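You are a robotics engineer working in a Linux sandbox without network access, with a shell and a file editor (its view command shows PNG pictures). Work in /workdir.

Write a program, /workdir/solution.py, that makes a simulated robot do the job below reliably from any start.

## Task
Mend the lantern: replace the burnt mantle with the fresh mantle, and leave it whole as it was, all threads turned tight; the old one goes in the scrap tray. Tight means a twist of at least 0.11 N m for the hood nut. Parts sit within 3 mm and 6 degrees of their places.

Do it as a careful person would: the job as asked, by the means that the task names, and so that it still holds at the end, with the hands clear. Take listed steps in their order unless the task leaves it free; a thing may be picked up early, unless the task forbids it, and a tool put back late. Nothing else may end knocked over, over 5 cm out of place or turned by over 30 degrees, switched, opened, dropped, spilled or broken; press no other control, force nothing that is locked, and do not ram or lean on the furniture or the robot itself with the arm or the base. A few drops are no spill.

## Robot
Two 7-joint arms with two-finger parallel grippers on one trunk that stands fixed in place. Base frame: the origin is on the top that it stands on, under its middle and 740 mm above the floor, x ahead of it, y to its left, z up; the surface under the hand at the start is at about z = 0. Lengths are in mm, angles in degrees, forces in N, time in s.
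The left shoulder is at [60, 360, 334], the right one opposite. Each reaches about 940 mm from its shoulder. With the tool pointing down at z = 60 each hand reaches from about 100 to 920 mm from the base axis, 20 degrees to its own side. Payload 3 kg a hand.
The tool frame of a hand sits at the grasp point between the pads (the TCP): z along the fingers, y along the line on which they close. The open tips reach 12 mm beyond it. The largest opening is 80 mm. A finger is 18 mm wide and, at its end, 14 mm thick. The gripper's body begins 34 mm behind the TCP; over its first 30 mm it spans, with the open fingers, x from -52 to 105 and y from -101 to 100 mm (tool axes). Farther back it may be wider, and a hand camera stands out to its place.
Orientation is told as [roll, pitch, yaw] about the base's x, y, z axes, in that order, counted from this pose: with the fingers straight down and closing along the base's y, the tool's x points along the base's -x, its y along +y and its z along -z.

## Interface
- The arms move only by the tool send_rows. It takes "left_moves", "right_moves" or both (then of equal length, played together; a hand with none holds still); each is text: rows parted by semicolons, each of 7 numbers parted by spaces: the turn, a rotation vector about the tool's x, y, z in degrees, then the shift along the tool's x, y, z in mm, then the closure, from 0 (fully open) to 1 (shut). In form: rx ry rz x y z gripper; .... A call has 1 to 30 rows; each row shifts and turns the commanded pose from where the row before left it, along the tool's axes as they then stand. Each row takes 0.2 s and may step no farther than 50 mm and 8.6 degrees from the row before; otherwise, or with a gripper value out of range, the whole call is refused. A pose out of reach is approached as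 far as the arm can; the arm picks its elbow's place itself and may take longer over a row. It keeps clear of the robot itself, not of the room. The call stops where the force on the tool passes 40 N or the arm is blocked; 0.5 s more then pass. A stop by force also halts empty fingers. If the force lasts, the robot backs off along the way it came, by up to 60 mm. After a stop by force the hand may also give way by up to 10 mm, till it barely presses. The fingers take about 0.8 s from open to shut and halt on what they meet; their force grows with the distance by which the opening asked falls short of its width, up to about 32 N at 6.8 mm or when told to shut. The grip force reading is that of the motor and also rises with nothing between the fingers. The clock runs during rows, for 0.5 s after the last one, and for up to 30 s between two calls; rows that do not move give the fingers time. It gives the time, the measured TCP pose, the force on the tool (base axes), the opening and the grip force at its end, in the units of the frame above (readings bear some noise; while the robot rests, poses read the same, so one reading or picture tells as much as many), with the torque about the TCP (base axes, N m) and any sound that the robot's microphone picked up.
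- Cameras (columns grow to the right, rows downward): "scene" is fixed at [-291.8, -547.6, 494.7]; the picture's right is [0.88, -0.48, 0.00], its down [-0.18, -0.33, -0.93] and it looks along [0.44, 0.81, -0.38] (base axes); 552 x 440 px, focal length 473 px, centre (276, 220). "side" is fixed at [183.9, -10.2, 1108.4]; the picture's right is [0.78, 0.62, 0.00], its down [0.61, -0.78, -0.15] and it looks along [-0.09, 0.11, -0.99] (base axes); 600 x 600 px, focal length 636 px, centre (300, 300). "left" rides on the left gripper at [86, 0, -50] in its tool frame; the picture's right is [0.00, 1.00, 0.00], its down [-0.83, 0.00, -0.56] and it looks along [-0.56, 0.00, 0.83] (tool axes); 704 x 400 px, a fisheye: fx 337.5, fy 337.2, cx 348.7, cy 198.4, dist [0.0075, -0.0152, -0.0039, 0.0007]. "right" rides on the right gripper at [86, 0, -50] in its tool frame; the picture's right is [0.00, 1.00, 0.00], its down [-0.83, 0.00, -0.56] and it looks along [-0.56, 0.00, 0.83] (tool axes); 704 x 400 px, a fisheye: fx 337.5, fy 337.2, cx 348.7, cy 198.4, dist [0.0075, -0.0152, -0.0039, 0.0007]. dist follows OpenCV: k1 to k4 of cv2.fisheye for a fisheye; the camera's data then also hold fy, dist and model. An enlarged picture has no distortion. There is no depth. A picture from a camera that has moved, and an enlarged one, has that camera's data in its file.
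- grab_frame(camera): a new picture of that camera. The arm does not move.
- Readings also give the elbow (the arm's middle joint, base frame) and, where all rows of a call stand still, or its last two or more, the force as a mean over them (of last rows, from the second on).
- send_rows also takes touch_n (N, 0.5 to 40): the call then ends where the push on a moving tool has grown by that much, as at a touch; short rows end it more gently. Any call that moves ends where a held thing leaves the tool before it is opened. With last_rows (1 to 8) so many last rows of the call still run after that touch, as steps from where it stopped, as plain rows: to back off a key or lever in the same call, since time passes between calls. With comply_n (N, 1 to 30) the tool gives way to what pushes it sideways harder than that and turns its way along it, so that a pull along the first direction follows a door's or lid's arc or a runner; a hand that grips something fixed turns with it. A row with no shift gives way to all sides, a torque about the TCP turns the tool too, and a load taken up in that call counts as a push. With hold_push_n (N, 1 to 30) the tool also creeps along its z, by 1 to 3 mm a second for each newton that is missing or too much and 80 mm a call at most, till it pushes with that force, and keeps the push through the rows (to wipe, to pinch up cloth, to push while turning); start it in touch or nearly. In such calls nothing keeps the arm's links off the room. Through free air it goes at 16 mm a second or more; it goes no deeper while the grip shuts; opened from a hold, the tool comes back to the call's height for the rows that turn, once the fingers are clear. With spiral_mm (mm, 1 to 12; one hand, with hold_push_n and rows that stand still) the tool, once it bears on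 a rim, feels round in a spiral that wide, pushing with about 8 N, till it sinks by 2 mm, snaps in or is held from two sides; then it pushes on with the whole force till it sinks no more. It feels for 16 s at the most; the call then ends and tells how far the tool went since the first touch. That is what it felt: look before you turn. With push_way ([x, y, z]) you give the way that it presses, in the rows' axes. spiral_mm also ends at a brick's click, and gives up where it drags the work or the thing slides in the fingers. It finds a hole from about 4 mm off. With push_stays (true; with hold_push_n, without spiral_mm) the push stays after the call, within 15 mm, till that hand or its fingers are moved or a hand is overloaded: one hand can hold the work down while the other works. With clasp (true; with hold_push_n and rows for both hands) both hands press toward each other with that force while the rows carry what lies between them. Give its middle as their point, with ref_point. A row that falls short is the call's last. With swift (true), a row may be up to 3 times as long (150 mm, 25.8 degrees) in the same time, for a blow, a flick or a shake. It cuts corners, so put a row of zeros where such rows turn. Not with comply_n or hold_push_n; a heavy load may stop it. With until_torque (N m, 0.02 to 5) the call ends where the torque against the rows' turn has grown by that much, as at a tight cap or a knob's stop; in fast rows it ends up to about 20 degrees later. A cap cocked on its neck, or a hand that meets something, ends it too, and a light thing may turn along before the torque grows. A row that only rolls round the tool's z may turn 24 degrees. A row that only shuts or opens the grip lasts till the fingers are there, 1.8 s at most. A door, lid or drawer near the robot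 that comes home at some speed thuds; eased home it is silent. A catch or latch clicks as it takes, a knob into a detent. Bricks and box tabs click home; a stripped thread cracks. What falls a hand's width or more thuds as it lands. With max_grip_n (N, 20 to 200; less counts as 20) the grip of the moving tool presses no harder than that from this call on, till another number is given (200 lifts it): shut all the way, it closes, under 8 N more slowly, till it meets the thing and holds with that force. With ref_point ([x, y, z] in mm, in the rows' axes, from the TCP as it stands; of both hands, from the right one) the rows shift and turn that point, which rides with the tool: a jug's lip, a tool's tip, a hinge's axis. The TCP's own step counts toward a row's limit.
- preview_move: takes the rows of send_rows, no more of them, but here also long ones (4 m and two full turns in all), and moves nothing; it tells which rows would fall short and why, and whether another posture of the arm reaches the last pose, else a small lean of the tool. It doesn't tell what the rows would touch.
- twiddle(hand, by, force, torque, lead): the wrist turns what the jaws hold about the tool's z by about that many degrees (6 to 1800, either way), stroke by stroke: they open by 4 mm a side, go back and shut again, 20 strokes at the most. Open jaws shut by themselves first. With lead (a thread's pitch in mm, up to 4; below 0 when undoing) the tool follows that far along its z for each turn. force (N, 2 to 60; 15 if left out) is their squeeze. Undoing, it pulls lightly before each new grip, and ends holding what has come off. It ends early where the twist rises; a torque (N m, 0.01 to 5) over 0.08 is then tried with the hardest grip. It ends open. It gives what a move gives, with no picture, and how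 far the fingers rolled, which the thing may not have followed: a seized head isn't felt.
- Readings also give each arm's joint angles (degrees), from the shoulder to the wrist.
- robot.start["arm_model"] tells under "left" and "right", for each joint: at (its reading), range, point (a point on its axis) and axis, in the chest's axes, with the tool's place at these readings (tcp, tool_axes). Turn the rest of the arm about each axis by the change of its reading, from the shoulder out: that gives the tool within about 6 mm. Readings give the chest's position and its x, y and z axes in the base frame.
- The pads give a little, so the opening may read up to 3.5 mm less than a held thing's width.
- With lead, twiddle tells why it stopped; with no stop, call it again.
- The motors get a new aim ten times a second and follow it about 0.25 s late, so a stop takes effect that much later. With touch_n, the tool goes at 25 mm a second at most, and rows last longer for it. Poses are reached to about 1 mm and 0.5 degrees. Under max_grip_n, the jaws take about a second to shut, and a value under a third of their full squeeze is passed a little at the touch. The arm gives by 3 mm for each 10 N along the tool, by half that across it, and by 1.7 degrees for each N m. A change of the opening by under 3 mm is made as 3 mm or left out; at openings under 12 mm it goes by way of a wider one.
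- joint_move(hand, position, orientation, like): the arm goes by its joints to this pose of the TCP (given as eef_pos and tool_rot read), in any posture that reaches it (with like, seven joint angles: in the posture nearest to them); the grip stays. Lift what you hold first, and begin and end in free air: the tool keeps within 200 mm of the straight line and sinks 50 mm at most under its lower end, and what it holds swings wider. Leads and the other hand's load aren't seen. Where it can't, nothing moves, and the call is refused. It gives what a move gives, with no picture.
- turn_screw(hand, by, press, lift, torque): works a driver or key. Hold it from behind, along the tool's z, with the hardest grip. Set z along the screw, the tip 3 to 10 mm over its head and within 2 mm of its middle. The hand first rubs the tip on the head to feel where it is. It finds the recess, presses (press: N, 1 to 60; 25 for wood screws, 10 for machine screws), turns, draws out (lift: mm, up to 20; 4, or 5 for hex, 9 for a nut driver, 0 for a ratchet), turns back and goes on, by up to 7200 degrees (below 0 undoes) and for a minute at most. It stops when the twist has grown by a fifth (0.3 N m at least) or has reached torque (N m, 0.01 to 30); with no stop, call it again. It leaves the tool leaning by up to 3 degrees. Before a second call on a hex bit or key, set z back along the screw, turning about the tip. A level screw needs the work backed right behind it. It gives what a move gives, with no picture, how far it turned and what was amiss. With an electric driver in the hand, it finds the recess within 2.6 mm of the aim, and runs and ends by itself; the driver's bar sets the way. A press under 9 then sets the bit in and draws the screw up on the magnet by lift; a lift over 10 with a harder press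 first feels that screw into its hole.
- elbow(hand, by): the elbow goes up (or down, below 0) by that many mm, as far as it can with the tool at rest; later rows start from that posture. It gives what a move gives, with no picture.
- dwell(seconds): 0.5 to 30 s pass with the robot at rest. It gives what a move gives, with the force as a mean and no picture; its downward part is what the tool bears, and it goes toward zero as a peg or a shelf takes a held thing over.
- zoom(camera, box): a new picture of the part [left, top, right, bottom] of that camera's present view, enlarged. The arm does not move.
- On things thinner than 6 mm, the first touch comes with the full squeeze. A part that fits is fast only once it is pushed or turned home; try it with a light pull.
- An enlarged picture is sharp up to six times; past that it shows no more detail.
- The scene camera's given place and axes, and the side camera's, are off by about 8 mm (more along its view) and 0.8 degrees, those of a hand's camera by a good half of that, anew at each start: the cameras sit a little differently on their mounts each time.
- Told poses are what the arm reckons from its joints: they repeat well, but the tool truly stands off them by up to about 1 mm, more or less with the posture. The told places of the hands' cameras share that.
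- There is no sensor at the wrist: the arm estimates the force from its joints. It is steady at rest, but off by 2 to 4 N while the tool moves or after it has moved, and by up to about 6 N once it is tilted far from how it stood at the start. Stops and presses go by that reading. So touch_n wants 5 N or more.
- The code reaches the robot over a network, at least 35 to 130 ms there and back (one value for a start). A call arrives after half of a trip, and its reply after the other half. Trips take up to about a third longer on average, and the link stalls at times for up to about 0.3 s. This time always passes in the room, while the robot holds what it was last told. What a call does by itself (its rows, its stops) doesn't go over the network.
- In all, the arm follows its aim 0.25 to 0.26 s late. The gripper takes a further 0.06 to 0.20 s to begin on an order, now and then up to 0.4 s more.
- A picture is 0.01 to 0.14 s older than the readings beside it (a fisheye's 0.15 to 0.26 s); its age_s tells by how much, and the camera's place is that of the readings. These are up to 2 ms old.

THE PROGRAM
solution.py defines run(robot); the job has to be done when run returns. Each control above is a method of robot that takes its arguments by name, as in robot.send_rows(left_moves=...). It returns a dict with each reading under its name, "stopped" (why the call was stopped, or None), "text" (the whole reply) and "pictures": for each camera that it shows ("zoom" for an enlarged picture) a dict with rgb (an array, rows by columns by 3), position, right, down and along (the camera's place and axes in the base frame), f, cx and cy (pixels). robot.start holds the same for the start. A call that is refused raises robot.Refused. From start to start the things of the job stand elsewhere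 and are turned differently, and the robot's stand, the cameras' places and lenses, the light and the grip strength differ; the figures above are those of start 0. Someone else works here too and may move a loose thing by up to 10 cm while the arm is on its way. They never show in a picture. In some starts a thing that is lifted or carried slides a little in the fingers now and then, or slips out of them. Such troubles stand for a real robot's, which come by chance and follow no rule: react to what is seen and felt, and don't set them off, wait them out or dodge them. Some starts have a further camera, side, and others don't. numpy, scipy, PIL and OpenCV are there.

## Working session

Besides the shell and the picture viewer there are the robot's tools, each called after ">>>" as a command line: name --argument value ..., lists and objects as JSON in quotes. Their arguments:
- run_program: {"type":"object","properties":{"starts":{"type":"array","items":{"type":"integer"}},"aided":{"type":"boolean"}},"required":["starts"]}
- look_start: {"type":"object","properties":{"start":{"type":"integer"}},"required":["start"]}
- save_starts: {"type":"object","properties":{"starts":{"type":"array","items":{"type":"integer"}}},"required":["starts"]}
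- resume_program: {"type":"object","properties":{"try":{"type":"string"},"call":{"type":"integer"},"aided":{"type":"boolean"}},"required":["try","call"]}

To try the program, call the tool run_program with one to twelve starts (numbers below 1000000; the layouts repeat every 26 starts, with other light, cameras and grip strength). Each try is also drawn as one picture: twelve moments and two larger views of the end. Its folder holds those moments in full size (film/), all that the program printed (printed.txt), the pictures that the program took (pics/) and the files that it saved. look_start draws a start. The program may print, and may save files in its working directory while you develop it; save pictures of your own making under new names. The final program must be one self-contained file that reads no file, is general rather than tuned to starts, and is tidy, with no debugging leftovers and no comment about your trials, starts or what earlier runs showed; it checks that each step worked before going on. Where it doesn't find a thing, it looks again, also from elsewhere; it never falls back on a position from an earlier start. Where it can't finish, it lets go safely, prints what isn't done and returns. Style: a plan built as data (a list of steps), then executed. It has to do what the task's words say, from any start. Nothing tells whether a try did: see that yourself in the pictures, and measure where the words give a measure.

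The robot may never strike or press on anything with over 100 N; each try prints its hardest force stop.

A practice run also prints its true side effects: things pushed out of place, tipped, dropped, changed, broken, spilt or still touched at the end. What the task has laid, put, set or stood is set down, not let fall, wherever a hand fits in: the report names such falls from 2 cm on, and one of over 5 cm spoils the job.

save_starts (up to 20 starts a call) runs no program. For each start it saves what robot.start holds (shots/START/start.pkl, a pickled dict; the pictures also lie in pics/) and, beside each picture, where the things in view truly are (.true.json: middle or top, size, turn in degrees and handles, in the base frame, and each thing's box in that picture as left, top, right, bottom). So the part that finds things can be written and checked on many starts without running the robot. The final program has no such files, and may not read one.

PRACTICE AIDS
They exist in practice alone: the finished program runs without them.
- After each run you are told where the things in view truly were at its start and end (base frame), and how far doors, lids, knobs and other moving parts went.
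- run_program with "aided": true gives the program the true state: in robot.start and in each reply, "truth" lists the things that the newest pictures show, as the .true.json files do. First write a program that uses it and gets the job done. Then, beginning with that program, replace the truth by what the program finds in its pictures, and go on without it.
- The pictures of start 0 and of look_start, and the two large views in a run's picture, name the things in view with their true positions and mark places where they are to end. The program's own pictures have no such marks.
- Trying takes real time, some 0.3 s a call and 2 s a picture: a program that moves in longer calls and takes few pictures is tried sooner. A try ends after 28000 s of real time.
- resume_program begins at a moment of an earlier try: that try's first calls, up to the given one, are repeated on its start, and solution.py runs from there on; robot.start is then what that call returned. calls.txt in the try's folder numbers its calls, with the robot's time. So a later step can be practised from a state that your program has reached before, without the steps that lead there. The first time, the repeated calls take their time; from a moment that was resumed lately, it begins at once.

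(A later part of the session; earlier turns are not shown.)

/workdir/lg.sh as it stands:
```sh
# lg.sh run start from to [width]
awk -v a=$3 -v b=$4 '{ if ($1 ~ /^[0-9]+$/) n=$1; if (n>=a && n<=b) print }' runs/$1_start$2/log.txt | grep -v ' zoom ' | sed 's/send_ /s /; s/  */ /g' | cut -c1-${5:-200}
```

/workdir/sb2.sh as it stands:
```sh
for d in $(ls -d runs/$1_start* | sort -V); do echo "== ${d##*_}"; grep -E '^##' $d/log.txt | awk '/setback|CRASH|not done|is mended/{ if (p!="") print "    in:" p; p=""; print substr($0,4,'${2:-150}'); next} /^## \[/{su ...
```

```bash
cd /workdir; ./sb2.sh 036 150 | sed 's/stopped: stopped in row/stop r/; s/  */ /g' | uniq
```

```text
== start0
 in: clear the way for the fresh mantle
[121 t274 r16] setback: the lantern is not where it was expected
[132 t306 r17] setback: the right arm stopped: out of reach
[158 t392 r22] setback: the right arm stopped: out of reach
[183 t478 r27] setback: the right arm stopped: out of reach
[208 t564 r32] setback: the right arm stopped: out of reach
[235 t654 r36] setback: the right arm stopped: out of reach
== start2
 in: tighten the nut
[822 t1196 r41] setback: the nut is not tight
[1020 t1378 r47] setback: the nut is not tight
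 in: put the lantern back where it stood
[1159 t1524 r51] setback: the right arm stop r 3 (right hand): the force on the tool passed its limit at 46 N (the readings are fro
 in: withdraw the hands
[1166 t1538 r51] the lantern is mended
== start4
 in: take off the nut
[291 t445 r18] setback: the right arm stop r 8 (right hand): the arm was blocked (upper arm on something outside); the commanded po
[292 t449 r18] setback: the right arm stop r 8 (right hand): the arm was blocked (upper arm on something outside); the commanded po
[394 t550 r24] setback: the hood nut was not found
[468 t616 r29] setback: the hood nut was not found
[479 t681 r31] setback: the right arm finds no way to its rest
== start7
 in: withdraw the hands
[682 t1007 r38] the lantern is mended
== start9
 in: put on the globe
[398 t648 r21] setback: the globe is not where it was expected
 in: put the lantern back where it stood
[717 t1068 r36] setback: the lantern is not back in its place
== start11
 in: take off the guard
[311 t511 r17] setback: the left arm stop r 7 (left hand): the held thing left the tool; the commanded pose is now the measured one
[619 t869 r38] setback: the guard was not found
[927 t1283 r51] setback: the guard was not found
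[1235 t1699 r65] setback: the guard was not found
[1535 t2082 r77] setback: the guard was not found
[1818 t2395 r88] setback: the guard was not found
== start12
 in: put on the fresh mantle
[456 t852 r32] setback: the left arm finds no way to its rest
[457 t856 r32] setback: the left arm finds no way to its rest
[458 t861 r32] setback: the left arm finds no way to its rest
[459 t865 r33] setback: the left arm finds no way to its rest
[460 t868 r33] setback: the left arm finds no way to its rest
== start16
 in: put on the hood
[480 t819 r31] setback: the fingers did not close on the hood
 in: withdraw the hands
[758 t1150 r41] the lantern is mended
== start18
 in: tighten the nut
[694 t987 r34] setback: the nut is not tight
 in: withdraw the hands
[809 t1098 r37] the lantern is mended
== start19
 in: take off the nut
[320 t447 r18] setback: the right arm stop r 3 (right hand): the held thing left the tool; the commanded pose is now the measured o
 in: put on the fresh mantle
[408 t596 r22] setback: joint_move was refused: it found no way there; nothing moved
[410 t602 r22] setback: the right arm did not get to its posture: None
 in: put on the guard
[467 t710 r24] setback: the guard is not where it was expected
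 in: withdraw the hands
[782 t1131 r39] the lantern is mended
== start22
 in: take off the guard
[299 t482 r18] setback: the guard is not seen in the fingers
 in: take off the globe
[373 t569 r22] setback: the right arm stop r 5 (right hand): the held thing left the tool; the commanded pose is now the measured o
 in: put on the guard
[466 t739 r32] setback: there is no room to work in
[467 t771 r36] setback: there is no room to work in
[467 t771 r40] setback: there is no room to work in
[467 t771 r44] setback: there is no room to work in
== start23
 in: clear the way for the fresh mantle
[123 t218 r8] setback: the left arm stop r 9 (left hand): the held thing left the tool; the commanded pose is now the measured one
 in: withdraw the hands
[750 t1133 r39] the lantern is mended
```

```bash
cd /workdir && echo S11; ./lg.sh 036 11 305 316 175; echo S0; ./lg.sh 036 0 108 133 175 | grep -v "fit.*score 0.[0-2]"
```

```text
S11
305 left s t496 r1 (198.0,12.9,232.9) h100 t40 F (0.7,-1.0,-1.5) M (0.04,0.05,-0.06) w75.4 q 
306 left s t499 r14 {'touch_n': 8} (189.8,53.1,183.4) h100 t40 F (-0.4,-0.7,1.6) M (-0.15,-0.20,-0.06) w75.4 q 
307 left s t501 r1 {'max_grip_n': 20} (189.9,53.1,183.5) h100 t40 F (-0.3,-0.7,1.8) M (-0.15,-0.21,-0.06) w59.0 q 
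308 left s t504 r10 (189.6,54.8,294.1) h100 t40 F (1.7,-0.2,-1.7) M (-0.03,0.23,-0.09) w59.0 q 
309 left s t506 r13 (291.2,2.6,231.9) h73 t39 F (-0.2,-3.2,-3.0) M (0.00,-0.07,-0.03) w42.4 q stopped in row 7 (left hand): the force on the tool passed its limit at 51 N (the
310 left s t508 r6 (289.2,3.5,294.9) h73 t39 F (-0.1,-0.6,-3.6) M (0.14,-0.02,-0.12) w41.3 q 
311 left s t511 r12 (351.7,-98.4,210.8) h57 t40 F (-1.6,-1.3,-1.1) M (0.02,0.01,-0.15) w4.4 q stopped in row 7 (left hand): the held thing left the tool; the commanded pose is
## [311 t511 r17] setback: the left arm stopped: stopped in row 7 (left hand): the held thing left the tool; the commanded pose is now the measured one
312 left s t512 r1 (351.4,-98.5,210.4) h57 t40 F (-1.8,-1.4,-1.2) M (-0.03,0.05,-0.12) w16.6 q 
313 left s t513 r5 (336.9,-122.4,245.8) h57 t40 F (-0.2,-0.2,-2.8) M (0.09,-0.07,-0.01) w16.6 q 
314 left joint t515 r1 (351.5,-98.3,269.7) h100 t20 F (-0.3,-1.6,-2.5) M (0.17,0.00,-0.18) w16.4 q (58,14,1,108,-7,78,-17) 
 route left of 12 cost 0.09 src (352,-98,270) goal (352,-98,270) open 80 h100 t20 lift 0.0
315 left grab_frame 
 fit 316 guard foot (350.2,-103.2,-0.2) ax (0.00,0.00,1.00) yaw0 moved (0.5,-0.8,-0.2) score 0.02 ERR (19.2,-4.2,-221.2) tilt62
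S0
108 right joint t258 r1 (308.9,7.4,380.1) h220 t0 F (-0.6,-0.7,-0.1) M (0.16,0.01,0.07) w79.9 q (50,-20,5,133,2,67,14) 
109 right joint t259 r1 (309.4,7.1,290.8) h220 t0 F (0.9,-0.8,2.2) M (0.18,0.20,0.06) w79.9 q (49,-15,6,142,2,54,14) 
110 right preview_move every row is in reach
 route right of 12 cost 0.38 src (309,7,0) goal (289,-28,0) open 40 h220 t0 lift 0.0
111 right s t260 r1 (309.3,7.0,290.7) h220 t0 F (0.9,-0.9,1.9) M (0.18,0.19,0.05) w40.1 q 
 fit 112 lantern foot (308.7,7.3,-0.5) ax (0.00,0.00,1.00) yaw0 moved (-0.1,0.2,-0.5) score 0.31 
113 right s t262 r1 (308.1,7.8,290.5) h220 t0 F (0.8,-0.5,2.3) M (0.18,0.19,0.05) w40.1 q 
114 right s t265 r14 {'touch_n': 8} (309.1,6.7,226.0) h220 t0 F (0.0,-1.3,1.4) M (0.21,0.10,0.18) w40.1 q 
115 right s t266 r1 {'max_grip_n': 200} (308.8,7.1,226.1) h220 t0 F (-0.8,0.2,1.4) M (0.18,0.15,0.11) w23.8 q 
116 right s t267 r1 (308.8,6.1,226.2) h220 t0 F (0.0,-1.6,-6.6) M (0.28,0.17,-0.05) w23.8 q 
117 right s t269 r7 (290.3,-24.8,237.1) h220 t1 F (2.6,5.1,10.4) M (0.30,0.18,-0.03) w23.8 q 
118 right s t270 r3 (290.4,-25.4,233.2) h220 t1 F (3.7,8.9,25.9) M (0.33,0.14,0.13) w23.8 q 
119 right s t272 r1 (290.8,-25.6,232.4) h220 t1 F (0.1,0.3,2.8) M (0.07,0.06,0.11) w40.8 q 
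120 right s t274 r5 (287.0,-28.4,278.7) h220 t1 F (-1.1,0.2,1.0) M (0.06,-0.18,-0.07) w40.8 q 
## [121 t274 r16] setback: the lantern is not where it was expected
122 right joint t276 r1 (290.5,-25.8,440.1) h220 t20 F (-1.1,-0.6,0.0) M (0.19,-0.11,-0.01) w40.8 q (50,-15,3,117,5,98,12) 
 route right of 12 cost 0.09 src (290,-25,440) goal (290,-25,440) open 80 h220 t20 lift 0.0
123 right grab_frame 
 fit 125 lantern foot (317.5,-2.1,0.2) ax (0.00,0.00,1.00) yaw-1 moved (0.4,0.6,0.4) score 0.36 
126 right joint t299 r1 (208.4,155.6,224.5) h192 t35 F (-2.2,-0.7,3.0) M (0.20,-0.38,0.02) w40.8 q (40,12,26,123,34,60,28) 
127 right joint t301 r1 (112.9,191.2,75.6) h145 t49 F (-2.2,-1.6,2.1) M (0.25,-0.01,-0.22) w40.8 q (29,40,48,129,63,22,44) 
128 right preview_move every row is in reach
 route right of 1 cost 5.09 src (70,221,-2) goal (80,120,0) open 80 h145 t49 lift 30.0
129 right s t302 r1 (113.0,191.2,75.5) h145 t49 F (-2.0,-1.2,2.3) M (0.23,-0.01,-0.19) w79.6 q 
 fit 130 fresh mantle foot (82.2,239.5,-2.7) ax (0.00,0.00,1.00) yaw5 moved (-0.5,0.2,-0.3) score 0.64 ERR (0.2,0.5,-2.7) tilt0
131 right s t304 r1 (112.0,191.7,75.4) h145 t49 F (-1.8,-1.6,2.1) M (0.18,-0.16,-0.20) w79.6 q 
132 right s t306 r13 {'touch_n': 8} (83.8,211.5,45.9) h145 t49 F (-2.4,-0.7,2.0) M (0.18,-0.19,-0.21) w79.6 q 
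## [132 t306 r17] setback: the right arm stopped: out of reach
133 right s t308 r5 (111.6,191.4,75.4) h145 t49 F (-1.4,0.6,0.9) M (0.00,-0.06,-0.12) w79.6 q 
```

```bash
cd /workdir && ls runs/036_start11/pics | sed -n '1,3p'; ls runs/036_start11/pics | grep -E "^31[0-9].*png"; ls runs/036_start11/pics | grep -E "^3[12][0-9].*left.png"
```

```text
000_left.json
000_left.png
000_right.json
314_zoom.png
```

```bash
cd /workdir && ls && wc -l src/*.py && cat mk.sh sb2.sh lg.sh sub.py
```

```text
dev.py
e.py
ex1.py
fit.py
lay.py
lg.sh
lib0.py
log.sh
mk.sh
mont.py
off.py
p.sh
pics
runs
sb.sh
sb2.sh
shots
show.py
solution.py
src
src_bak034
start0
sub.py
summ.py
t1.py
t10.py
t11.py
t12.py
t13.py
t14.py
t15.py
t16.py
t17.py
t18.py
t19.py
t2.py
t20.py
t21.py
t22.py
t23.py
t24.py
t25.py
t26.py
t27.py
t28.py
t29.py
t3.py
t30.py
t31.py
t32.py
t33.py
t34.py
t4.py
t5.py
t6.py
t7.py
t8.py
t9.py
v
why.py
z_dev.py
  148 src/a_base.py
  120 src/b_arm.py
  190 src/c_see.py
  115 src/d_things.py
  180 src/e_world.py
  185 src/f_route.py
  189 src/g_hand.py
  250 src/h_find.py
  432 src/i_job.py
 1809 total
cd /workdir; (cat src/*.py; cat z_dev.py; echo "DEV_STEPS = ${1:-0}; DEV_SETBACKS = ${2:-99}") > solution.py; python3 -c "exec(open('/workdir/solution.py').read().replace('open(\"log.txt\"','open(\"/tmp/log.txt\"'))" && echo ok
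for d in $(ls -d runs/$1_start* | sort -V); do echo "== ${d##*_}"; grep -E '^##' $d/log.txt | awk '/setback|CRASH|not done|is mended/{ if (p!="") print "    in:" p; p=""; print substr($0,4,'${2:-150}'); next} /^## \[/{sub(/^## \[[^]]*\]/,""); p=$0}'; done
# lg.sh run start from to [width]
awk -v a=$3 -v b=$4 '{ if ($1 ~ /^[0-9]+$/) n=$1; if (n>=a && n<=b) print }' runs/$1_start$2/log.txt | grep -v ' zoom ' | sed 's/send_ /s /; s/  */ /g' | cut -c1-${5:-200}
def sub(f,a,b,n=1):
    f='/workdir/src/'+f if '/' not in f else f
    s=open(f).read(); assert s.count(a)==n,(f,a,s.count(a)); open(f,'w').write(s.replace(a,b))
def between(f,a,b,new):
    f='/workdir/src/'+f if '/' not in f else f
    s=open(f).read(); i=s.index(a); j=s.index(b,i) if b else len(s); open(f,'w').write(s[:i]+new+s[j:])
```

```bash
cd /workdir && cat src/a_base.py src/b_arm.py
```

```text
"""Mend the lantern: swap the burnt mantle for the fresh one and rebuild the lantern.

PLAN, at the end of the file, lists the steps. Everything is found with the hand cameras, by
matching the outlines of the known shapes. Arm and grasp are chosen by simulating the moves
against what was seen. Lengths are in mm and angles in degrees, in the base frame.
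"""
from contextlib import contextmanager, suppress
from dataclasses import dataclass, replace
from functools import cached_property
from itertools import cycle, product

import cv2
import numpy as np
from scipy import ndimage, optimize
from scipy.sparse.csgraph import dijkstra
from scipy.spatial.transform import Rotation


class Setback(Exception):
    """A step did not work out; it may be tried again after a new look."""


class NoWay(Setback):
    """No safe move was found."""


# ---------------------------------------------------------------------------- geometry

UP = np.array([0.0, 0.0, 1.0])
FINGERS_DOWN = np.diag([-1.0, 1.0, -1.0])


def norm(v):
    return np.linalg.norm(v, axis=-1)


def unit(v):
    return v / np.maximum(norm(v), 1e-9)[..., None]


def turn(vector):
    """Rotation matrices of rotation vectors."""
    return Rotation.from_rotvec(vector, degrees=True).as_matrix()


def turn_vector(matrix):
    return Rotation.from_matrix(matrix).as_rotvec(degrees=True)


def apply(matrix, vector):
    return np.einsum("...ij,...j->...i", matrix, vector)


def inverse(matrix):
    return np.swapaxes(matrix, -1, -2)


def compass(heading):
    """Level unit vectors that point along these headings."""
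    angle = np.radians(heading)
    return np.stack([np.cos(angle), np.sin(angle), 0 * angle], -1)


def heading_of(vector):
    return np.degrees(np.arctan2(vector[..., 1], vector[..., 0]))


def tool_frame(heading, tilt):
    """Tool axes with the camera's side facing `heading` and the fingers leaning that way by `tilt`."""
    about_z = turn(np.multiply.outer(np.asarray(heading) - 180.0, UP))
    return about_z @ turn(np.multiply.outer(tilt, [0.0, 1.0, 0.0])) @ FINGERS_DOWN


def facing(frame):
    """The heading of tool axes."""
    return heading_of(frame[..., 1]) + 90


def grid(*axes):
    """All combinations of the values, one to a row."""
    return np.array(list(product(*axes)), float).reshape(-1, len(axes))


@dataclass
class Pose:
    """A place with axes (the columns of `frame`), or many of them in arrays."""
    place: np.ndarray
    frame: np.ndarray

    def __matmul__(self, inner):
        return Pose(self.place + apply(self.frame, inner.place), self.frame @ inner.frame)

    def __getitem__(self, index):
        return Pose(self.place[index], self.frame[index])

    def undone(self):
        return Pose(-apply(inverse(self.frame), self.place), inverse(self.frame))

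    def shifted(self, by):
        return Pose(self.place + by, self.frame)

    def local(self, points):
        return (points - self.place) @ self.frame

    def carry(self, points):
        """Where points, given in these axes, are in the base frame."""
        return self.place[..., None, :] + points @ inverse(self.frame)

    def towards(self, other, share):
        spin = turn(turn_vector(other.frame @ inverse(self.frame)) * share)
        return Pose(self.place + (other.place - self.place) * share, spin @ self.frame)

    @property
    def axis(self):
        return self.frame[..., 2]


def upright(place, heading=0.0):
    return Pose(np.array(place, float), turn(heading * UP))


def in_a_row(poses):
    return Pose(np.array([pose.place for pose in poses]), np.array([pose.frame for pose in poses]))


def spread(places, attitudes):
    """Each of the attitudes at each of the places."""
    place, attitude = grid(range(len(places)), range(len(attitudes.place))).astype(int).T
    return attitudes[attitude].shifted(places[place])


def turned_round(attitude, step, whole=360):
    """An attitude at headings all round."""
    return in_a_row([upright((0, 0, 0), heading) @ attitude for heading in range(0, whole, step)])


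def angle_between(one, other):
    return norm(turn_vector(other.frame @ inverse(one.frame)))


def steps_between(start, end, stride, swing):
    """Poses from `start` on to `end`, no farther apart than `stride` and `swing`."""
    needed = np.maximum(norm(end.place - start.place) / stride, angle_between(start, end) / swing)
    count = int(np.ceil(np.max(needed, initial=1)))
    return [start.towards(end, (step + 1) / count) for step in range(count)]


AS_IT_IS = upright((0, 0, 0))


# ---------------------------------------------------------------------------- the arms

MIDDLE = np.array([280.0, 0, 0])    # both hands have room here; the arms stand tall and face it to look
OUTWARD = -np.eye(7)[0]             # the change of posture that turns an arm away from the other
HAND_BOXES = np.array([((-19, 19), (-101, 101), (-60, -34)),    # x, y and z spans in the tool frame
                       ((-31, 31), (-100, 100), (-140, -58)),
                       ((-54, -31), (-30, 30), (-75, -39)),
                       ((28, 80), (-22, 22), (-95, -66)),
                       ((72, 110), (-22, 22), (-78, -44))])
FINGER_BOXES = [((-9, 9), (0, 14), (-6, 12)), ((-10, 10), (0, 24), (-34, -16))]


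def box_points(boxes, spacing):
    """Points on the faces of boxes."""
    found = []
    for spans in boxes:
        points = grid(*[np.linspace(a, b, int(np.ceil((b - a) / spacing)) + 1) for a, b in spans])
        found.append(points[np.isclose(points[:, :, None], spans).any((1, 2))])
    return np.concatenate(found)


BODY_POINTS = box_points(HAND_BOXES, 21)
IN_PALM = (np.abs(BODY_POINTS) < [20, 45, 57]).all(1)
HAND_POINTS = BODY_POINTS[~IN_PALM]
FINGER_POINTS = box_points(FINGER_BOXES, 10)


def jaw_points(openings):
    """Points on the fingers and on the palm between them: what has to come close to things."""
    one = FINGER_POINTS + np.multiply.outer(openings, [[0, 0.5, 0]])
    return np.concatenate([one, one * [1, -1, 1], np.tile(BODY_POINTS[IN_PALM], (len(one), 1, 1))], 1)


class Arm:
    """Kinematics of one arm for many postures at once, with its links as balls."""

    def __init__(self, start, name):
        model, chest = start["arm_model"][name], np.array(start["chest position"])
        self.name = name
        self.zero = np.array(model["at"], float)
        self.low, self.high = np.array(model["range"], float).T
        self.points = np.array(model["point"]) + chest
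        self.axes = unit(np.array(model["axis"], float))
        self.tcp = np.array(model["tcp"]) + chest
        self.frame = Rotation.from_matrix(np.array(model["tool_axes"]).T).as_matrix()
        self.base = self.points[0] * [1, 1, 0]
        self.tall = np.array([heading_of(MIDDLE - self.base) * self.axes[0, 2], -12, 0, 48, 0, 150, 0])
        self.rest = self.tall
        _, shoulder, upper, elbow, wrist, _, flange = self.points
        a = self.axes
        forearm, inward = unit(a[4] * np.dot(a[4], wrist - elbow)), a[5] * a[0, 2]
        balls = [(1, shoulder + s * a[1], 62) for s in (-70, 0, 70)]
        balls += [(1, shoulder + s * a[1] - 70 * UP, 56) for s in (-28, 28)]
        balls += [(2, shoulder + s * (upper - shoulder), 62) for s in (0.35, 0.6, 0.85)]
        balls += [(3, elbow + s * a[3], 60) for s in (-50, 50)]
        balls += [(4, wrist - s * forearm, 60) for s in (330, 270, 210)]
        balls += [(4, wrist - s * forearm + 70 * inward, 42) for s in (160, 110, 60)]
        balls += [(4, wrist + s * inward, 54) for s in (0, 70)]
        balls += [(5, flange - s * self.frame[:, 2], 52) for s in (50, 95, 135)]
        self.ball_link, self.ball_centre, self.ball_size = (np.array(column) for column in zip(*balls))

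    def links(self, postures):
        """How each link is turned and shifted from where the model has it."""
        spin, shift = np.eye(3), np.zeros(3)
        spins, shifts = [], []
        for point, axis, angle in zip(self.points, self.axes, (postures - self.zero).T):
            step = turn(np.outer(angle, axis))
            shift = shift + apply(spin, point - step @ point)
            spin = spin @ step
            spins.append(spin)
            shifts.append(shift)
        return np.stack(spins, 1), np.stack(shifts, 1)

    def tool(self, postures):
        spins, shifts = self.links(postures)
        return Pose(spins[:, 6] @ self.tcp + shifts[:, 6], spins[:, 6] @ self.frame)

    def balls(self, postures):
        spins, shifts = self.links(postures)
        return apply(spins[:, self.ball_link], self.ball_centre) + shifts[:, self.ball_link]

    def follow(self, postures, tools, rounds=5):
        """Least joint motion to the tool poses; gives the postures and which of them got there."""
        for _ in range(rounds):
            spins, shifts = self.links(postures)
            tcp = spins[:, 6] @ self.tcp + shifts[:, 6]
            miss = np.c_[(tools.place - tcp) / 300,
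                         np.radians(turn_vector(tools.frame @ inverse(spins[:, 6] @ self.frame)))]
            axes = apply(spins, self.axes)
            arms = tcp[:, None] - apply(spins, self.points) - shifts
            jacobian = np.concatenate([np.cross(axes, arms) / 300, axes], 2)
            step = apply(jacobian, np.linalg.solve(inverse(jacobian) @ jacobian + 1e-3 * np.eye(6), miss[..., None])[..., 0])
            step /= np.maximum(1, np.abs(step).max(1) / 0.4)[:, None]
            postures = np.clip(postures + np.degrees(step), self.low, self.high)
        return postures, norm(miss) < 0.004

    def reach(self, tools):
        """Several postures for each tool pose; gives them and the pose that each belongs to."""
        seeds = grid(range(len(tools.place)), (-50, -20, 0, 20, 50), (-130, 40))
        index = seeds[:, 0].astype(int)
        postures = np.tile([0.0, -10, 0, 125, 0, 60, 0], (len(seeds), 1))
        postures[:, 0] = heading_of(tools.place[index] - self.base) * self.axes[0, 2] - seeds[:, 1]
        postures[:, 2], postures[:, 4], postures[:, 6] = seeds[:, 1], np.resize([0, 70, 0, -70], len(seeds)), seeds[:, 2]
        postures, there = self.follow(postures, tools[index], 24)
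        return postures[there], index[there]

    def slack(self, postures):
        """Degrees left to the nearest joint limit; a stretched elbow counts as a limit."""
        to_limit = np.minimum(postures - self.low, self.high - postures).min(1)
        return np.minimum(to_limit, postures[:, 3] - 38)

    def own_gap(self, postures):
        """The least room between the arm's shoulder end and its forearm or hand."""
        balls, inner, outer = self.balls(postures), self.ball_link < 3, self.ball_link > 3
        apart = norm(balls[:, inner, None] - balls[:, None, outer][:, :, 2:]) - self.ball_size[outer][2:]
        local = self.tool(postures).undone().carry(balls[:, inner])[:, :, None]
        to_hand = norm(local - np.clip(local, HAND_BOXES[..., 0], HAND_BOXES[..., 1]))
        return (np.minimum(apart.min(2), to_hand.min(2)) - self.ball_size[inner]).min(1)
```

```bash
cd /workdir && cat src/c_see.py src/d_things.py
```

```text
# ---------------------------------------------------------------------------- shapes and pictures

class Lathe:
    """A solid of revolution about z, given by closed (radius, height) sections.

    `circles` are its sharp edges; `bulges` are circles that only show where the sight grazes them."""

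    def __init__(self, sections, circles, bulges=(), clear=False):
        self.sections = [np.array(section, float) for section in sections]
        self.circles, self.bulges = np.array(circles, float), np.reshape(bulges, (-1, 2))
        self.radius, self.height = np.concatenate(self.sections + [self.circles]).max(0)
        self.solid = np.zeros((int(self.height * 4) + 3, int(self.radius * 4) + 3), np.uint8)
        for section in () if clear else self.sections:
            cv2.fillPoly(self.solid, [np.round(section * 4 + [0, 1]).astype(np.int32)], 1)
        self.solid = cv2.erode(self.solid, np.ones((3, 3)))

    def topped(self, other, height):
        lift = [0, height]
        return Lathe(self.sections + [section + lift for section in other.sections if other.solid.any()],
                     np.r_[self.circles, other.circles + lift], np.r_[self.bulges, other.bulges + lift])

    def hides(self, points, ways):
        """Which rays from these points run into the solid."""
        rays = points[:, None] + unit(ways)[:, None] * np.arange(1, 1.2 * self.height + self.radius, 1.5)[:, None]
        return ndimage.map_coordinates(self.solid, [rays[..., 2] * 4 + 1, norm(rays[..., :2]) * 4], order=0).any(1)

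    def outline(self, eye):
        """Points and directions of the edges that are seen from `eye`."""
        points, directions = [], []
        for index, (radius, height) in enumerate(np.r_[self.circles, self.bulges]):
            angles = np.linspace(0, 360, int(16 + 1.5 * radius), endpoint=False)
            ring = radius * compass(angles) + height * UP
            shown = slice(None) if index < len(self.circles) else ~self.hides(ring, ring - eye)
            points.append(ring[shown])
            directions.append(compass(angles + 90)[shown])
        for section in self.sections:
            for a, b in zip(section, np.roll(section, -1, 0)):
                (outward, upward), count = unit(b - a), int(norm(b - a) / 3)
                across = upward * np.hypot(*eye[:2])
                grazing = upward * a[0] + outward * (eye[2] - a[1])
                if count and min(a[0], b[0]) > 0 and abs(grazing) < abs(across):
                    for side in (-1, 1):
                        radial = compass(heading_of(eye) + side * np.degrees(np.arccos(grazing / across)))
                        along = a + np.outer((np.arange(count) + 0.5) / count, b - a)
                        points.append(along @ [radial, UP])
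                        directions.append(np.tile(outward * radial + upward * UP, (count, 1)))
        points, directions = np.concatenate(points), np.concatenate(directions)
        seen = ~self.hides(points, eye - points)
        return points[seen], directions[seen]


class Panel:
    """A thing that is known by one rectangle on it, given by two opposite corners."""

    def __init__(self, first, last):
        self.corners = np.array([first, (first[0], last[1], first[2]), last, (last[0], first[1], last[2])], float)
        self.radius, self.height = norm(self.corners[:, :2]).max(), last[2]

    def outline(self, eye):
        sides = np.roll(self.corners, -1, 0) - self.corners
        points = self.corners[:, None] + np.linspace(0.05, 0.95, 20)[:, None] * sides[:, None]
        return points.reshape(-1, 3), np.repeat(unit(sides), 20, 0)


def told_pose(picture):
    axes = np.array([picture["right"], picture["down"], picture["along"]], float).T
    return Pose(np.array(picture["position"], float), Rotation.from_matrix(axes).as_matrix())


class View:
    """A picture, with the pose of its camera."""

    def __init__(self, picture, camera):
        self.picture, self.camera = picture, camera
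        self.rgb = np.asarray(picture["rgb"], np.float32)
        self.size = np.array(self.rgb.shape[1::-1])
        self.edge_maps = {}

    def project(self, points):
        picture, local = self.picture, self.camera.local(points)
        off_axis = np.maximum(norm(local[..., :2]), 1e-9)
        if picture.get("model") == "fisheye":
            angle = np.arctan2(off_axis, local[..., 2])
            reach = angle * np.polyval([*picture["dist"][::-1], 1], np.minimum(angle, 1.4) ** 2)
        else:
            reach = off_axis / np.maximum(local[..., 2], 1)
        focal = np.array([picture["f"], picture.get("fy", picture["f"])])
        return local[..., :2] * (reach / off_axis)[..., None] * focal + [picture["cx"], picture["cy"]]

    def pixels_per_mm(self, point):
        return norm(np.diff(self.project(point + np.outer([0, 1], self.camera.frame[:, 0])), axis=0))[0]

    def shows(self, pixels):
        return ((pixels > 1) & (pixels < self.size - 2)).all(-1)

    def edges(self, blur):
        """Edge strength, evened out for contrast, along twice the gradient's angle."""
        blur = round(max(blur, 1.0), 1)
        if blur not in self.edge_maps:
            smooth = cv2.GaussianBlur(self.rgb, (0, 0), blur)
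            dx, dy = (cv2.Sobel(smooth, cv2.CV_32F, *order) * (blur / 8) for order in ((1, 0), (0, 1)))
            xx, yy, xy = (dx * dx).sum(2), (dy * dy).sum(2), (dx * dy).sum(2)
            energy = xx + yy
            level = 0.5 * energy + 1.5 * cv2.GaussianBlur(energy, (0, 0), 2 * blur) + 2 * np.median(energy) + 0.5
            self.edge_maps[blur] = np.dstack([(xx - yy) / level, 2 * xy / level])
        return self.edge_maps[blur]

    def agreement(self, outline, poses, blur):
        """How well the picture's edges bear out an outline at each pose, from about 0 to 1."""
        points, directions = outline
        pixels = self.project(poses.carry(points))
        along = unit(self.project(poses.carry(points + 0.1 * directions)) - pixels)
        edges = sample(self.edges(blur * self.pixels_per_mm(poses.place.mean(0))), pixels)
        fit = edges[..., 0] * (along[..., 1] ** 2 - along[..., 0] ** 2) - edges[..., 1] * 2 * along.prod(-1)
        shown = self.shows(pixels)
        return (fit * shown).sum(1) / np.maximum(shown.sum(1), 0.7 * len(points))

    @cached_property
    def table(self):
        """Which pixels show the bare table: big smooth regions above the fingers, as grey as its middle."""
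        light = np.log(cv2.GaussianBlur(self.rgb, (0, 0), 1.5) + 8)
        tint = light - light.mean(2, keepdims=True)
        slope = np.hypot(*(cv2.Sobel(light, cv2.CV_32F, *order) / 8 for order in ((1, 0), (0, 1)))).max(2)
        plain = (slope < 0.016) & (norm(tint) < 0.2)
        plain[int(0.68 * len(plain)):] = False
        plain, grey = ndimage.binary_opening(plain, np.ones((5, 5))), light.mean(2)
        middle = self.project(MIDDLE + grid(range(-200, 101, 10), range(-200, 201, 10), [0]))
        grey -= np.median(sample(grey, middle)[sample(plain.astype(np.float32), middle) > 0.9])
        labels, count = ndimage.label(plain)
        shades, areas = ndimage.median(grey, labels, range(count + 1)), np.bincount(labels.ravel())
        return ndimage.binary_dilation(plain & ((np.abs(np.add(shades, 0.2)) < 0.4) & (areas > 500))[labels], iterations=3)

    def shows_bare(self, points):
        pixels = self.project(points)
        return self.shows(pixels) & (sample(self.table.astype(np.float32), pixels) > 0.5)

    @cached_property
    def colours(self):
        """Redness, blueness and brightness of each pixel against the table's grey, as logarithms."""
        light = np.log(cv2.GaussianBlur(self.rgb, (0, 0), 1.0) + 8)
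        red, green, blue = np.moveaxis(light - np.median(light[self.table], 0), 2, 0)
        return np.dstack([red - green, blue - green, (red + green + blue) / 3])

    def coloured(self, spans):
        """Which pixels have a colour within these spans."""
        low, high = np.array(spans).T
        return ((self.colours > low) & (self.colours < high)).all(2).astype(np.float32)


def sample(image, pixels):
    """The image's values at an array of pixels of any shape."""
    flat = pixels.reshape(-1, 2).astype(np.float32)
    rows = np.resize(flat, (len(flat) // 1000 + 1, 1000, 2))
    values = cv2.remap(image, rows, None, cv2.INTER_LINEAR).reshape(-1, *image.shape[2:])
    return values[:len(flat)].reshape(pixels.shape[:-1] + image.shape[2:])


def slide(view, shape, pose, reach, step):
    """The best of the level shifts of a pose, with its score."""
    span = np.arange(-(reach // step), reach // step + 1) * step
    shifts = grid(span, span, [0])
    scores = view.agreement(shape.outline(pose.local(view.camera.place)), pose.shifted(shifts), 0.6 * step)
    return pose.shifted(shifts[np.argmax(scores)]), scores.max()


def refine(view, shape, pose, freedom, axes=np.eye(3), blurs=(1.0, 0.5, 0.25)):
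    """The pose nearby that fits best, with its score.

    `freedom` tells how far it may well be off: along the three `axes`, then about them."""
    random, start = np.random.default_rng(0), pose
    middle = Pose(start.place + start.axis * shape.height / 2, axes)

    def nudged(steps):
        return middle @ Pose(steps[..., :3], turn(steps[..., 3:])) @ middle.undone() @ start

    mean, spread = np.zeros(6), 0.5 * np.eye(6)
    for blur in blurs:
        outline = shape.outline(pose.local(view.camera.place))
        for _ in range(7):
            trials = random.multivariate_normal(mean, spread, 100)
            scores = view.agreement(outline, nudged(trials * freedom), blur) - 0.003 * (trials ** 2).sum(1)
            best = trials[np.argsort(-scores)[:14]]
            spread = 0.35 * spread + 0.65 * (best - mean).T @ (best - mean) / len(best)
            mean = best.mean(0)
        pose, spread = nudged(mean * freedom), 2.5 * spread
    return pose, view.agreement(outline, nudged(mean[None] * freedom), blurs[-1])[0]




# ---------------------------------------------------------------------------- the things

@dataclass(frozen=True)
class Grip:
    """A way to hold a part: how far above its foot, its width there, and the hand's leans against its axis."""
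    height: float
    width: float
    tilts: tuple = (0,)
    cost: float = 0.0
    headings: tuple = tuple(range(0, 360, 10))
    roll: float = 0.0
    at: tuple = (0, 4)        # the tool's x and z at which the part is held


@dataclass(eq=False)
class Thing:
    name: str
    shape: object
    colour: tuple = None      # spans of its redness, blueness and brightness against the table
    clarity: float = 0.45     # the score that its outline usually gets in a picture
    seat: float = 0.0         # height of a part's foot on the lantern
    thread: float = 0.0       # how far above its seat a part begins to screw on
    grips: tuple = ()         # those that keep the hand clear of the lantern's rod
    table_grips: tuple = ()   # further ones, for moving it about on the table
    leans: tuple = (0,)       # the leans of its axis at which it can rest
    tipping: tuple = ()       # if it has a wrong way up: the grip that turns it over, and the lean to let go at

    @property
    def two_ended(self):
        return max(self.leans) == 90

    @property
    def rims(self):
        """Points round its foot and round its top."""
        rim = self.shape.radius * compass(np.arange(0, 360, 30))
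        return np.r_[rim, rim + self.shape.height * UP]

    @property
    def reversed(self):
        return Pose(self.shape.height * UP, turn([180, 0, 0]))

    def leaning(self, lean):
        """Its pose when it touches the table at the origin with its axis leaning by so much."""
        sine, cosine = np.sin(np.radians(lean)), np.cos(np.radians(lean))
        lowest = (np.concatenate(self.shape.sections) @ [-sine, cosine]).min()
        return Pose(np.array([sine * self.shape.height / 2, 0, -lowest]), turn([0, -lean, 0]))

    def rest_like(self, pose):
        """The lean at which it can rest that is nearest to that of the pose."""
        lean = min(lean_of(pose), 180 - lean_of(pose)) if self.two_ended else lean_of(pose)
        return min(self.leans, key=lambda rest: abs(rest - lean))

    @property
    def attitudes(self):
        """The ways it may rest on a level surface."""
        if self is LEAFLET:
            return turned_round(AS_IT_IS, 5)
        if self in (TRAY, BLOCK):
            return turned_round(AS_IT_IS, 6, 180)
        return in_a_row([AS_IT_IS] + [attitude for lean in self.leans[1:] for attitude in turned_round(
            self.leaning(lean), 15 if lean < 180 else 360, 180 if self.two_ended else 360)])


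def lean_of(pose):
    return np.degrees(np.arccos(np.clip(pose.axis[..., 2], -1, 1)))


ANY_TILT = (*range(-35, 64, 7), 75, 90, 105, 120)
BELLY = [(11.4, 8), (12.5, 13), (12.9, 19), (12.5, 25), (11.4, 30)]
MANTLE_SHAPE = Lathe([[(4.75, 0), (8.4, 0), (8.4, 5.5), *BELLY, (8.4, 32.5), (8.4, 38), (4.75, 38)]],
                     [(4.75, 0), (7.95, 0), (7.95, 38), (4.75, 38)], BELLY)
MANTLE_GRIPS = (Grip(21, 24, ANY_TILT), Grip(27, 24, ANY_TILT, 0.4), Grip(33, 24, ANY_TILT, 0.9, tuple(range(0, 360, 5))),
                Grip(19, 38, (90,), 0.6, roll=90), *(Grip(19, 38, (90,), 1.2, roll=90, at=(x, 14)) for x in (-9, 9)))
NUT = Thing("hood nut",
            Lathe([[(3.2, 0), (8, 0), (8, 4), (12.4, 4), (12.4, 13.2), (11.7, 14), (3.2, 14)]],
                  [(3.35, 0), (8, 0), (12.5, 4.3), (12.5, 13.2), (11.7, 14), (3.35, 14)]),
            ((0.0, 0.7), (-2.0, -0.35), (-1.3, 0.8)), 0.6, seat=209, thread=6,
            grips=(Grip(12.5, 24.5), Grip(10, 24.5, (55, 70), 2)),
            table_grips=(Grip(12.5, 24.5, (-20, 15, 30), 0.2), Grip(9, 24.5, (80, 90, 105, 120, 150, 165, 180, 200), 0.2)),
            leans=(0, 180, 90), tipping=(Grip(4, 24.5, (-140, -135), headings=(0, 180)), 97))
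HOOD = Thing("hood",
             Lathe([[(3.5, 0), (32, 0), (32, 2.5), (17, 10), (17, 21.3), (16.3, 22), (3.5, 22)]],
                   [(3.5, 0), (32, 0), (32, 2.5), (17, 10), (16.3, 22), (3.5, 22)]),
             ((-1.0, -0.1), (-0.5, 0.1), (-1.6, 0.2)), 0.48, seat=187, grips=(Grip(18.5, 33.5),),
             table_grips=(Grip(19.5, 33.5, (-20, 15, 30), 0.2), Grip(1, 63.5, (150, 165, 180, 200), 0.2)),
             leans=(0, 180, 129), tipping=(Grip(1, 63.5, (-135, -130, -120, -100), headings=(0, 180)), 66))
GUARD = Thing("guard",
              Lathe([[(26.5, foot), (30, foot), (30, foot + 8.3), (29.3, foot + 9), (26.5, foot + 9)] for foot in (0, 49)],
                    [(26.5, 0), (30, 0), (29.3, 9), (26.5, 9), (30, 49), (30, 57), (29.3, 58), (26.5, 58)]),
              ((-0.15, 0.3), (-0.4, 0.2), (-1.6, 1.0)), 0.55, seat=129, grips=(Grip(51, 59.5, (40,)),),
              table_grips=(Grip(51, 59.5, ANY_TILT, 0.2),), leans=(0, 90))
GLOBE = Thing("globe",
              Lathe([[(20.5, 0), (24, 0), (24, 55), (20.5, 55)]],
                    [(20.5, 0), (24, 0), (20.5, 55), (23.3, 55), (24, 54.3)], clear=True),
              ((-0.07, 0.07), (-0.08, 0.1), (-0.35, 0.35)), 0.42, seat=129, grips=(Grip(46, 47.5, (42,)),),
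              table_grips=(Grip(46, 47.5, ANY_TILT, 0.2),), leans=(0, 90))
BURNT = Thing("burnt mantle", MANTLE_SHAPE, ((-0.4, 0.5), (-0.6, 0.3), (-3, -0.45)), seat=140,
              grips=(Grip(22, 24, (40,)),), table_grips=MANTLE_GRIPS, leans=(0, 90))
FRESH = Thing("fresh mantle", MANTLE_SHAPE, ((0.0, 0.25), (-0.4, -0.04), (-0.35, 1.2)), 0.54, seat=140,
              grips=(Grip(21, 24, (40, 48, 66)),), table_grips=MANTLE_GRIPS, leans=(0, 90))
LANTERN = Thing("lantern",
                Lathe([[(0, 8), (55, 8), (55, 65), (45, 85), (15, 100), (12, 124), (34.5, 124), (34.5, 134), (30.5, 134),
                        (30.5, 129), (19.7, 129), (19.7, 136), (8, 136), (8, 140), (4, 140), (4, 184), (3, 184), (3, 224),
                        (2, 225), (0, 225)]],
                      [(34.5, 134), (30.5, 134), (19.7, 136), (8, 140), (4, 184), (2, 225)]),
                clarity=0.36, grips=(Grip(221.5, 24.5),), table_grips=(Grip(221.5, 24.5, (-20, 20, 40), 0.5),))
TRAY = Thing("scrap tray", Panel((-55, -45, 30), (55, 45, 30)), ((0.4, 1.6), (-0.5, 0.3), (-1.6, 0.3)), 0.53)
BLOCK = Thing("mantle block", Panel((-30, -30, 12), (30, 30, 12)), ((0.1, 0.45), (-0.7, -0.15), (-0.7, 0.7)), 0.5)
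LEAFLET = Thing("leaflet", Panel((0, -210, 0), (150, 210, 265)), ((-0.06, 0.12), (-0.25, 0.03), (0.15, 1.0)), 0.7)
PARTS = [BURNT, GLOBE, GUARD, HOOD, NUT]
SMALL_THINGS = [FRESH, *PARTS]
TRAY_FLOOR = 4.0
ABOVE_ROD = 240.0             # a part's foot passes over the lantern at this height
```

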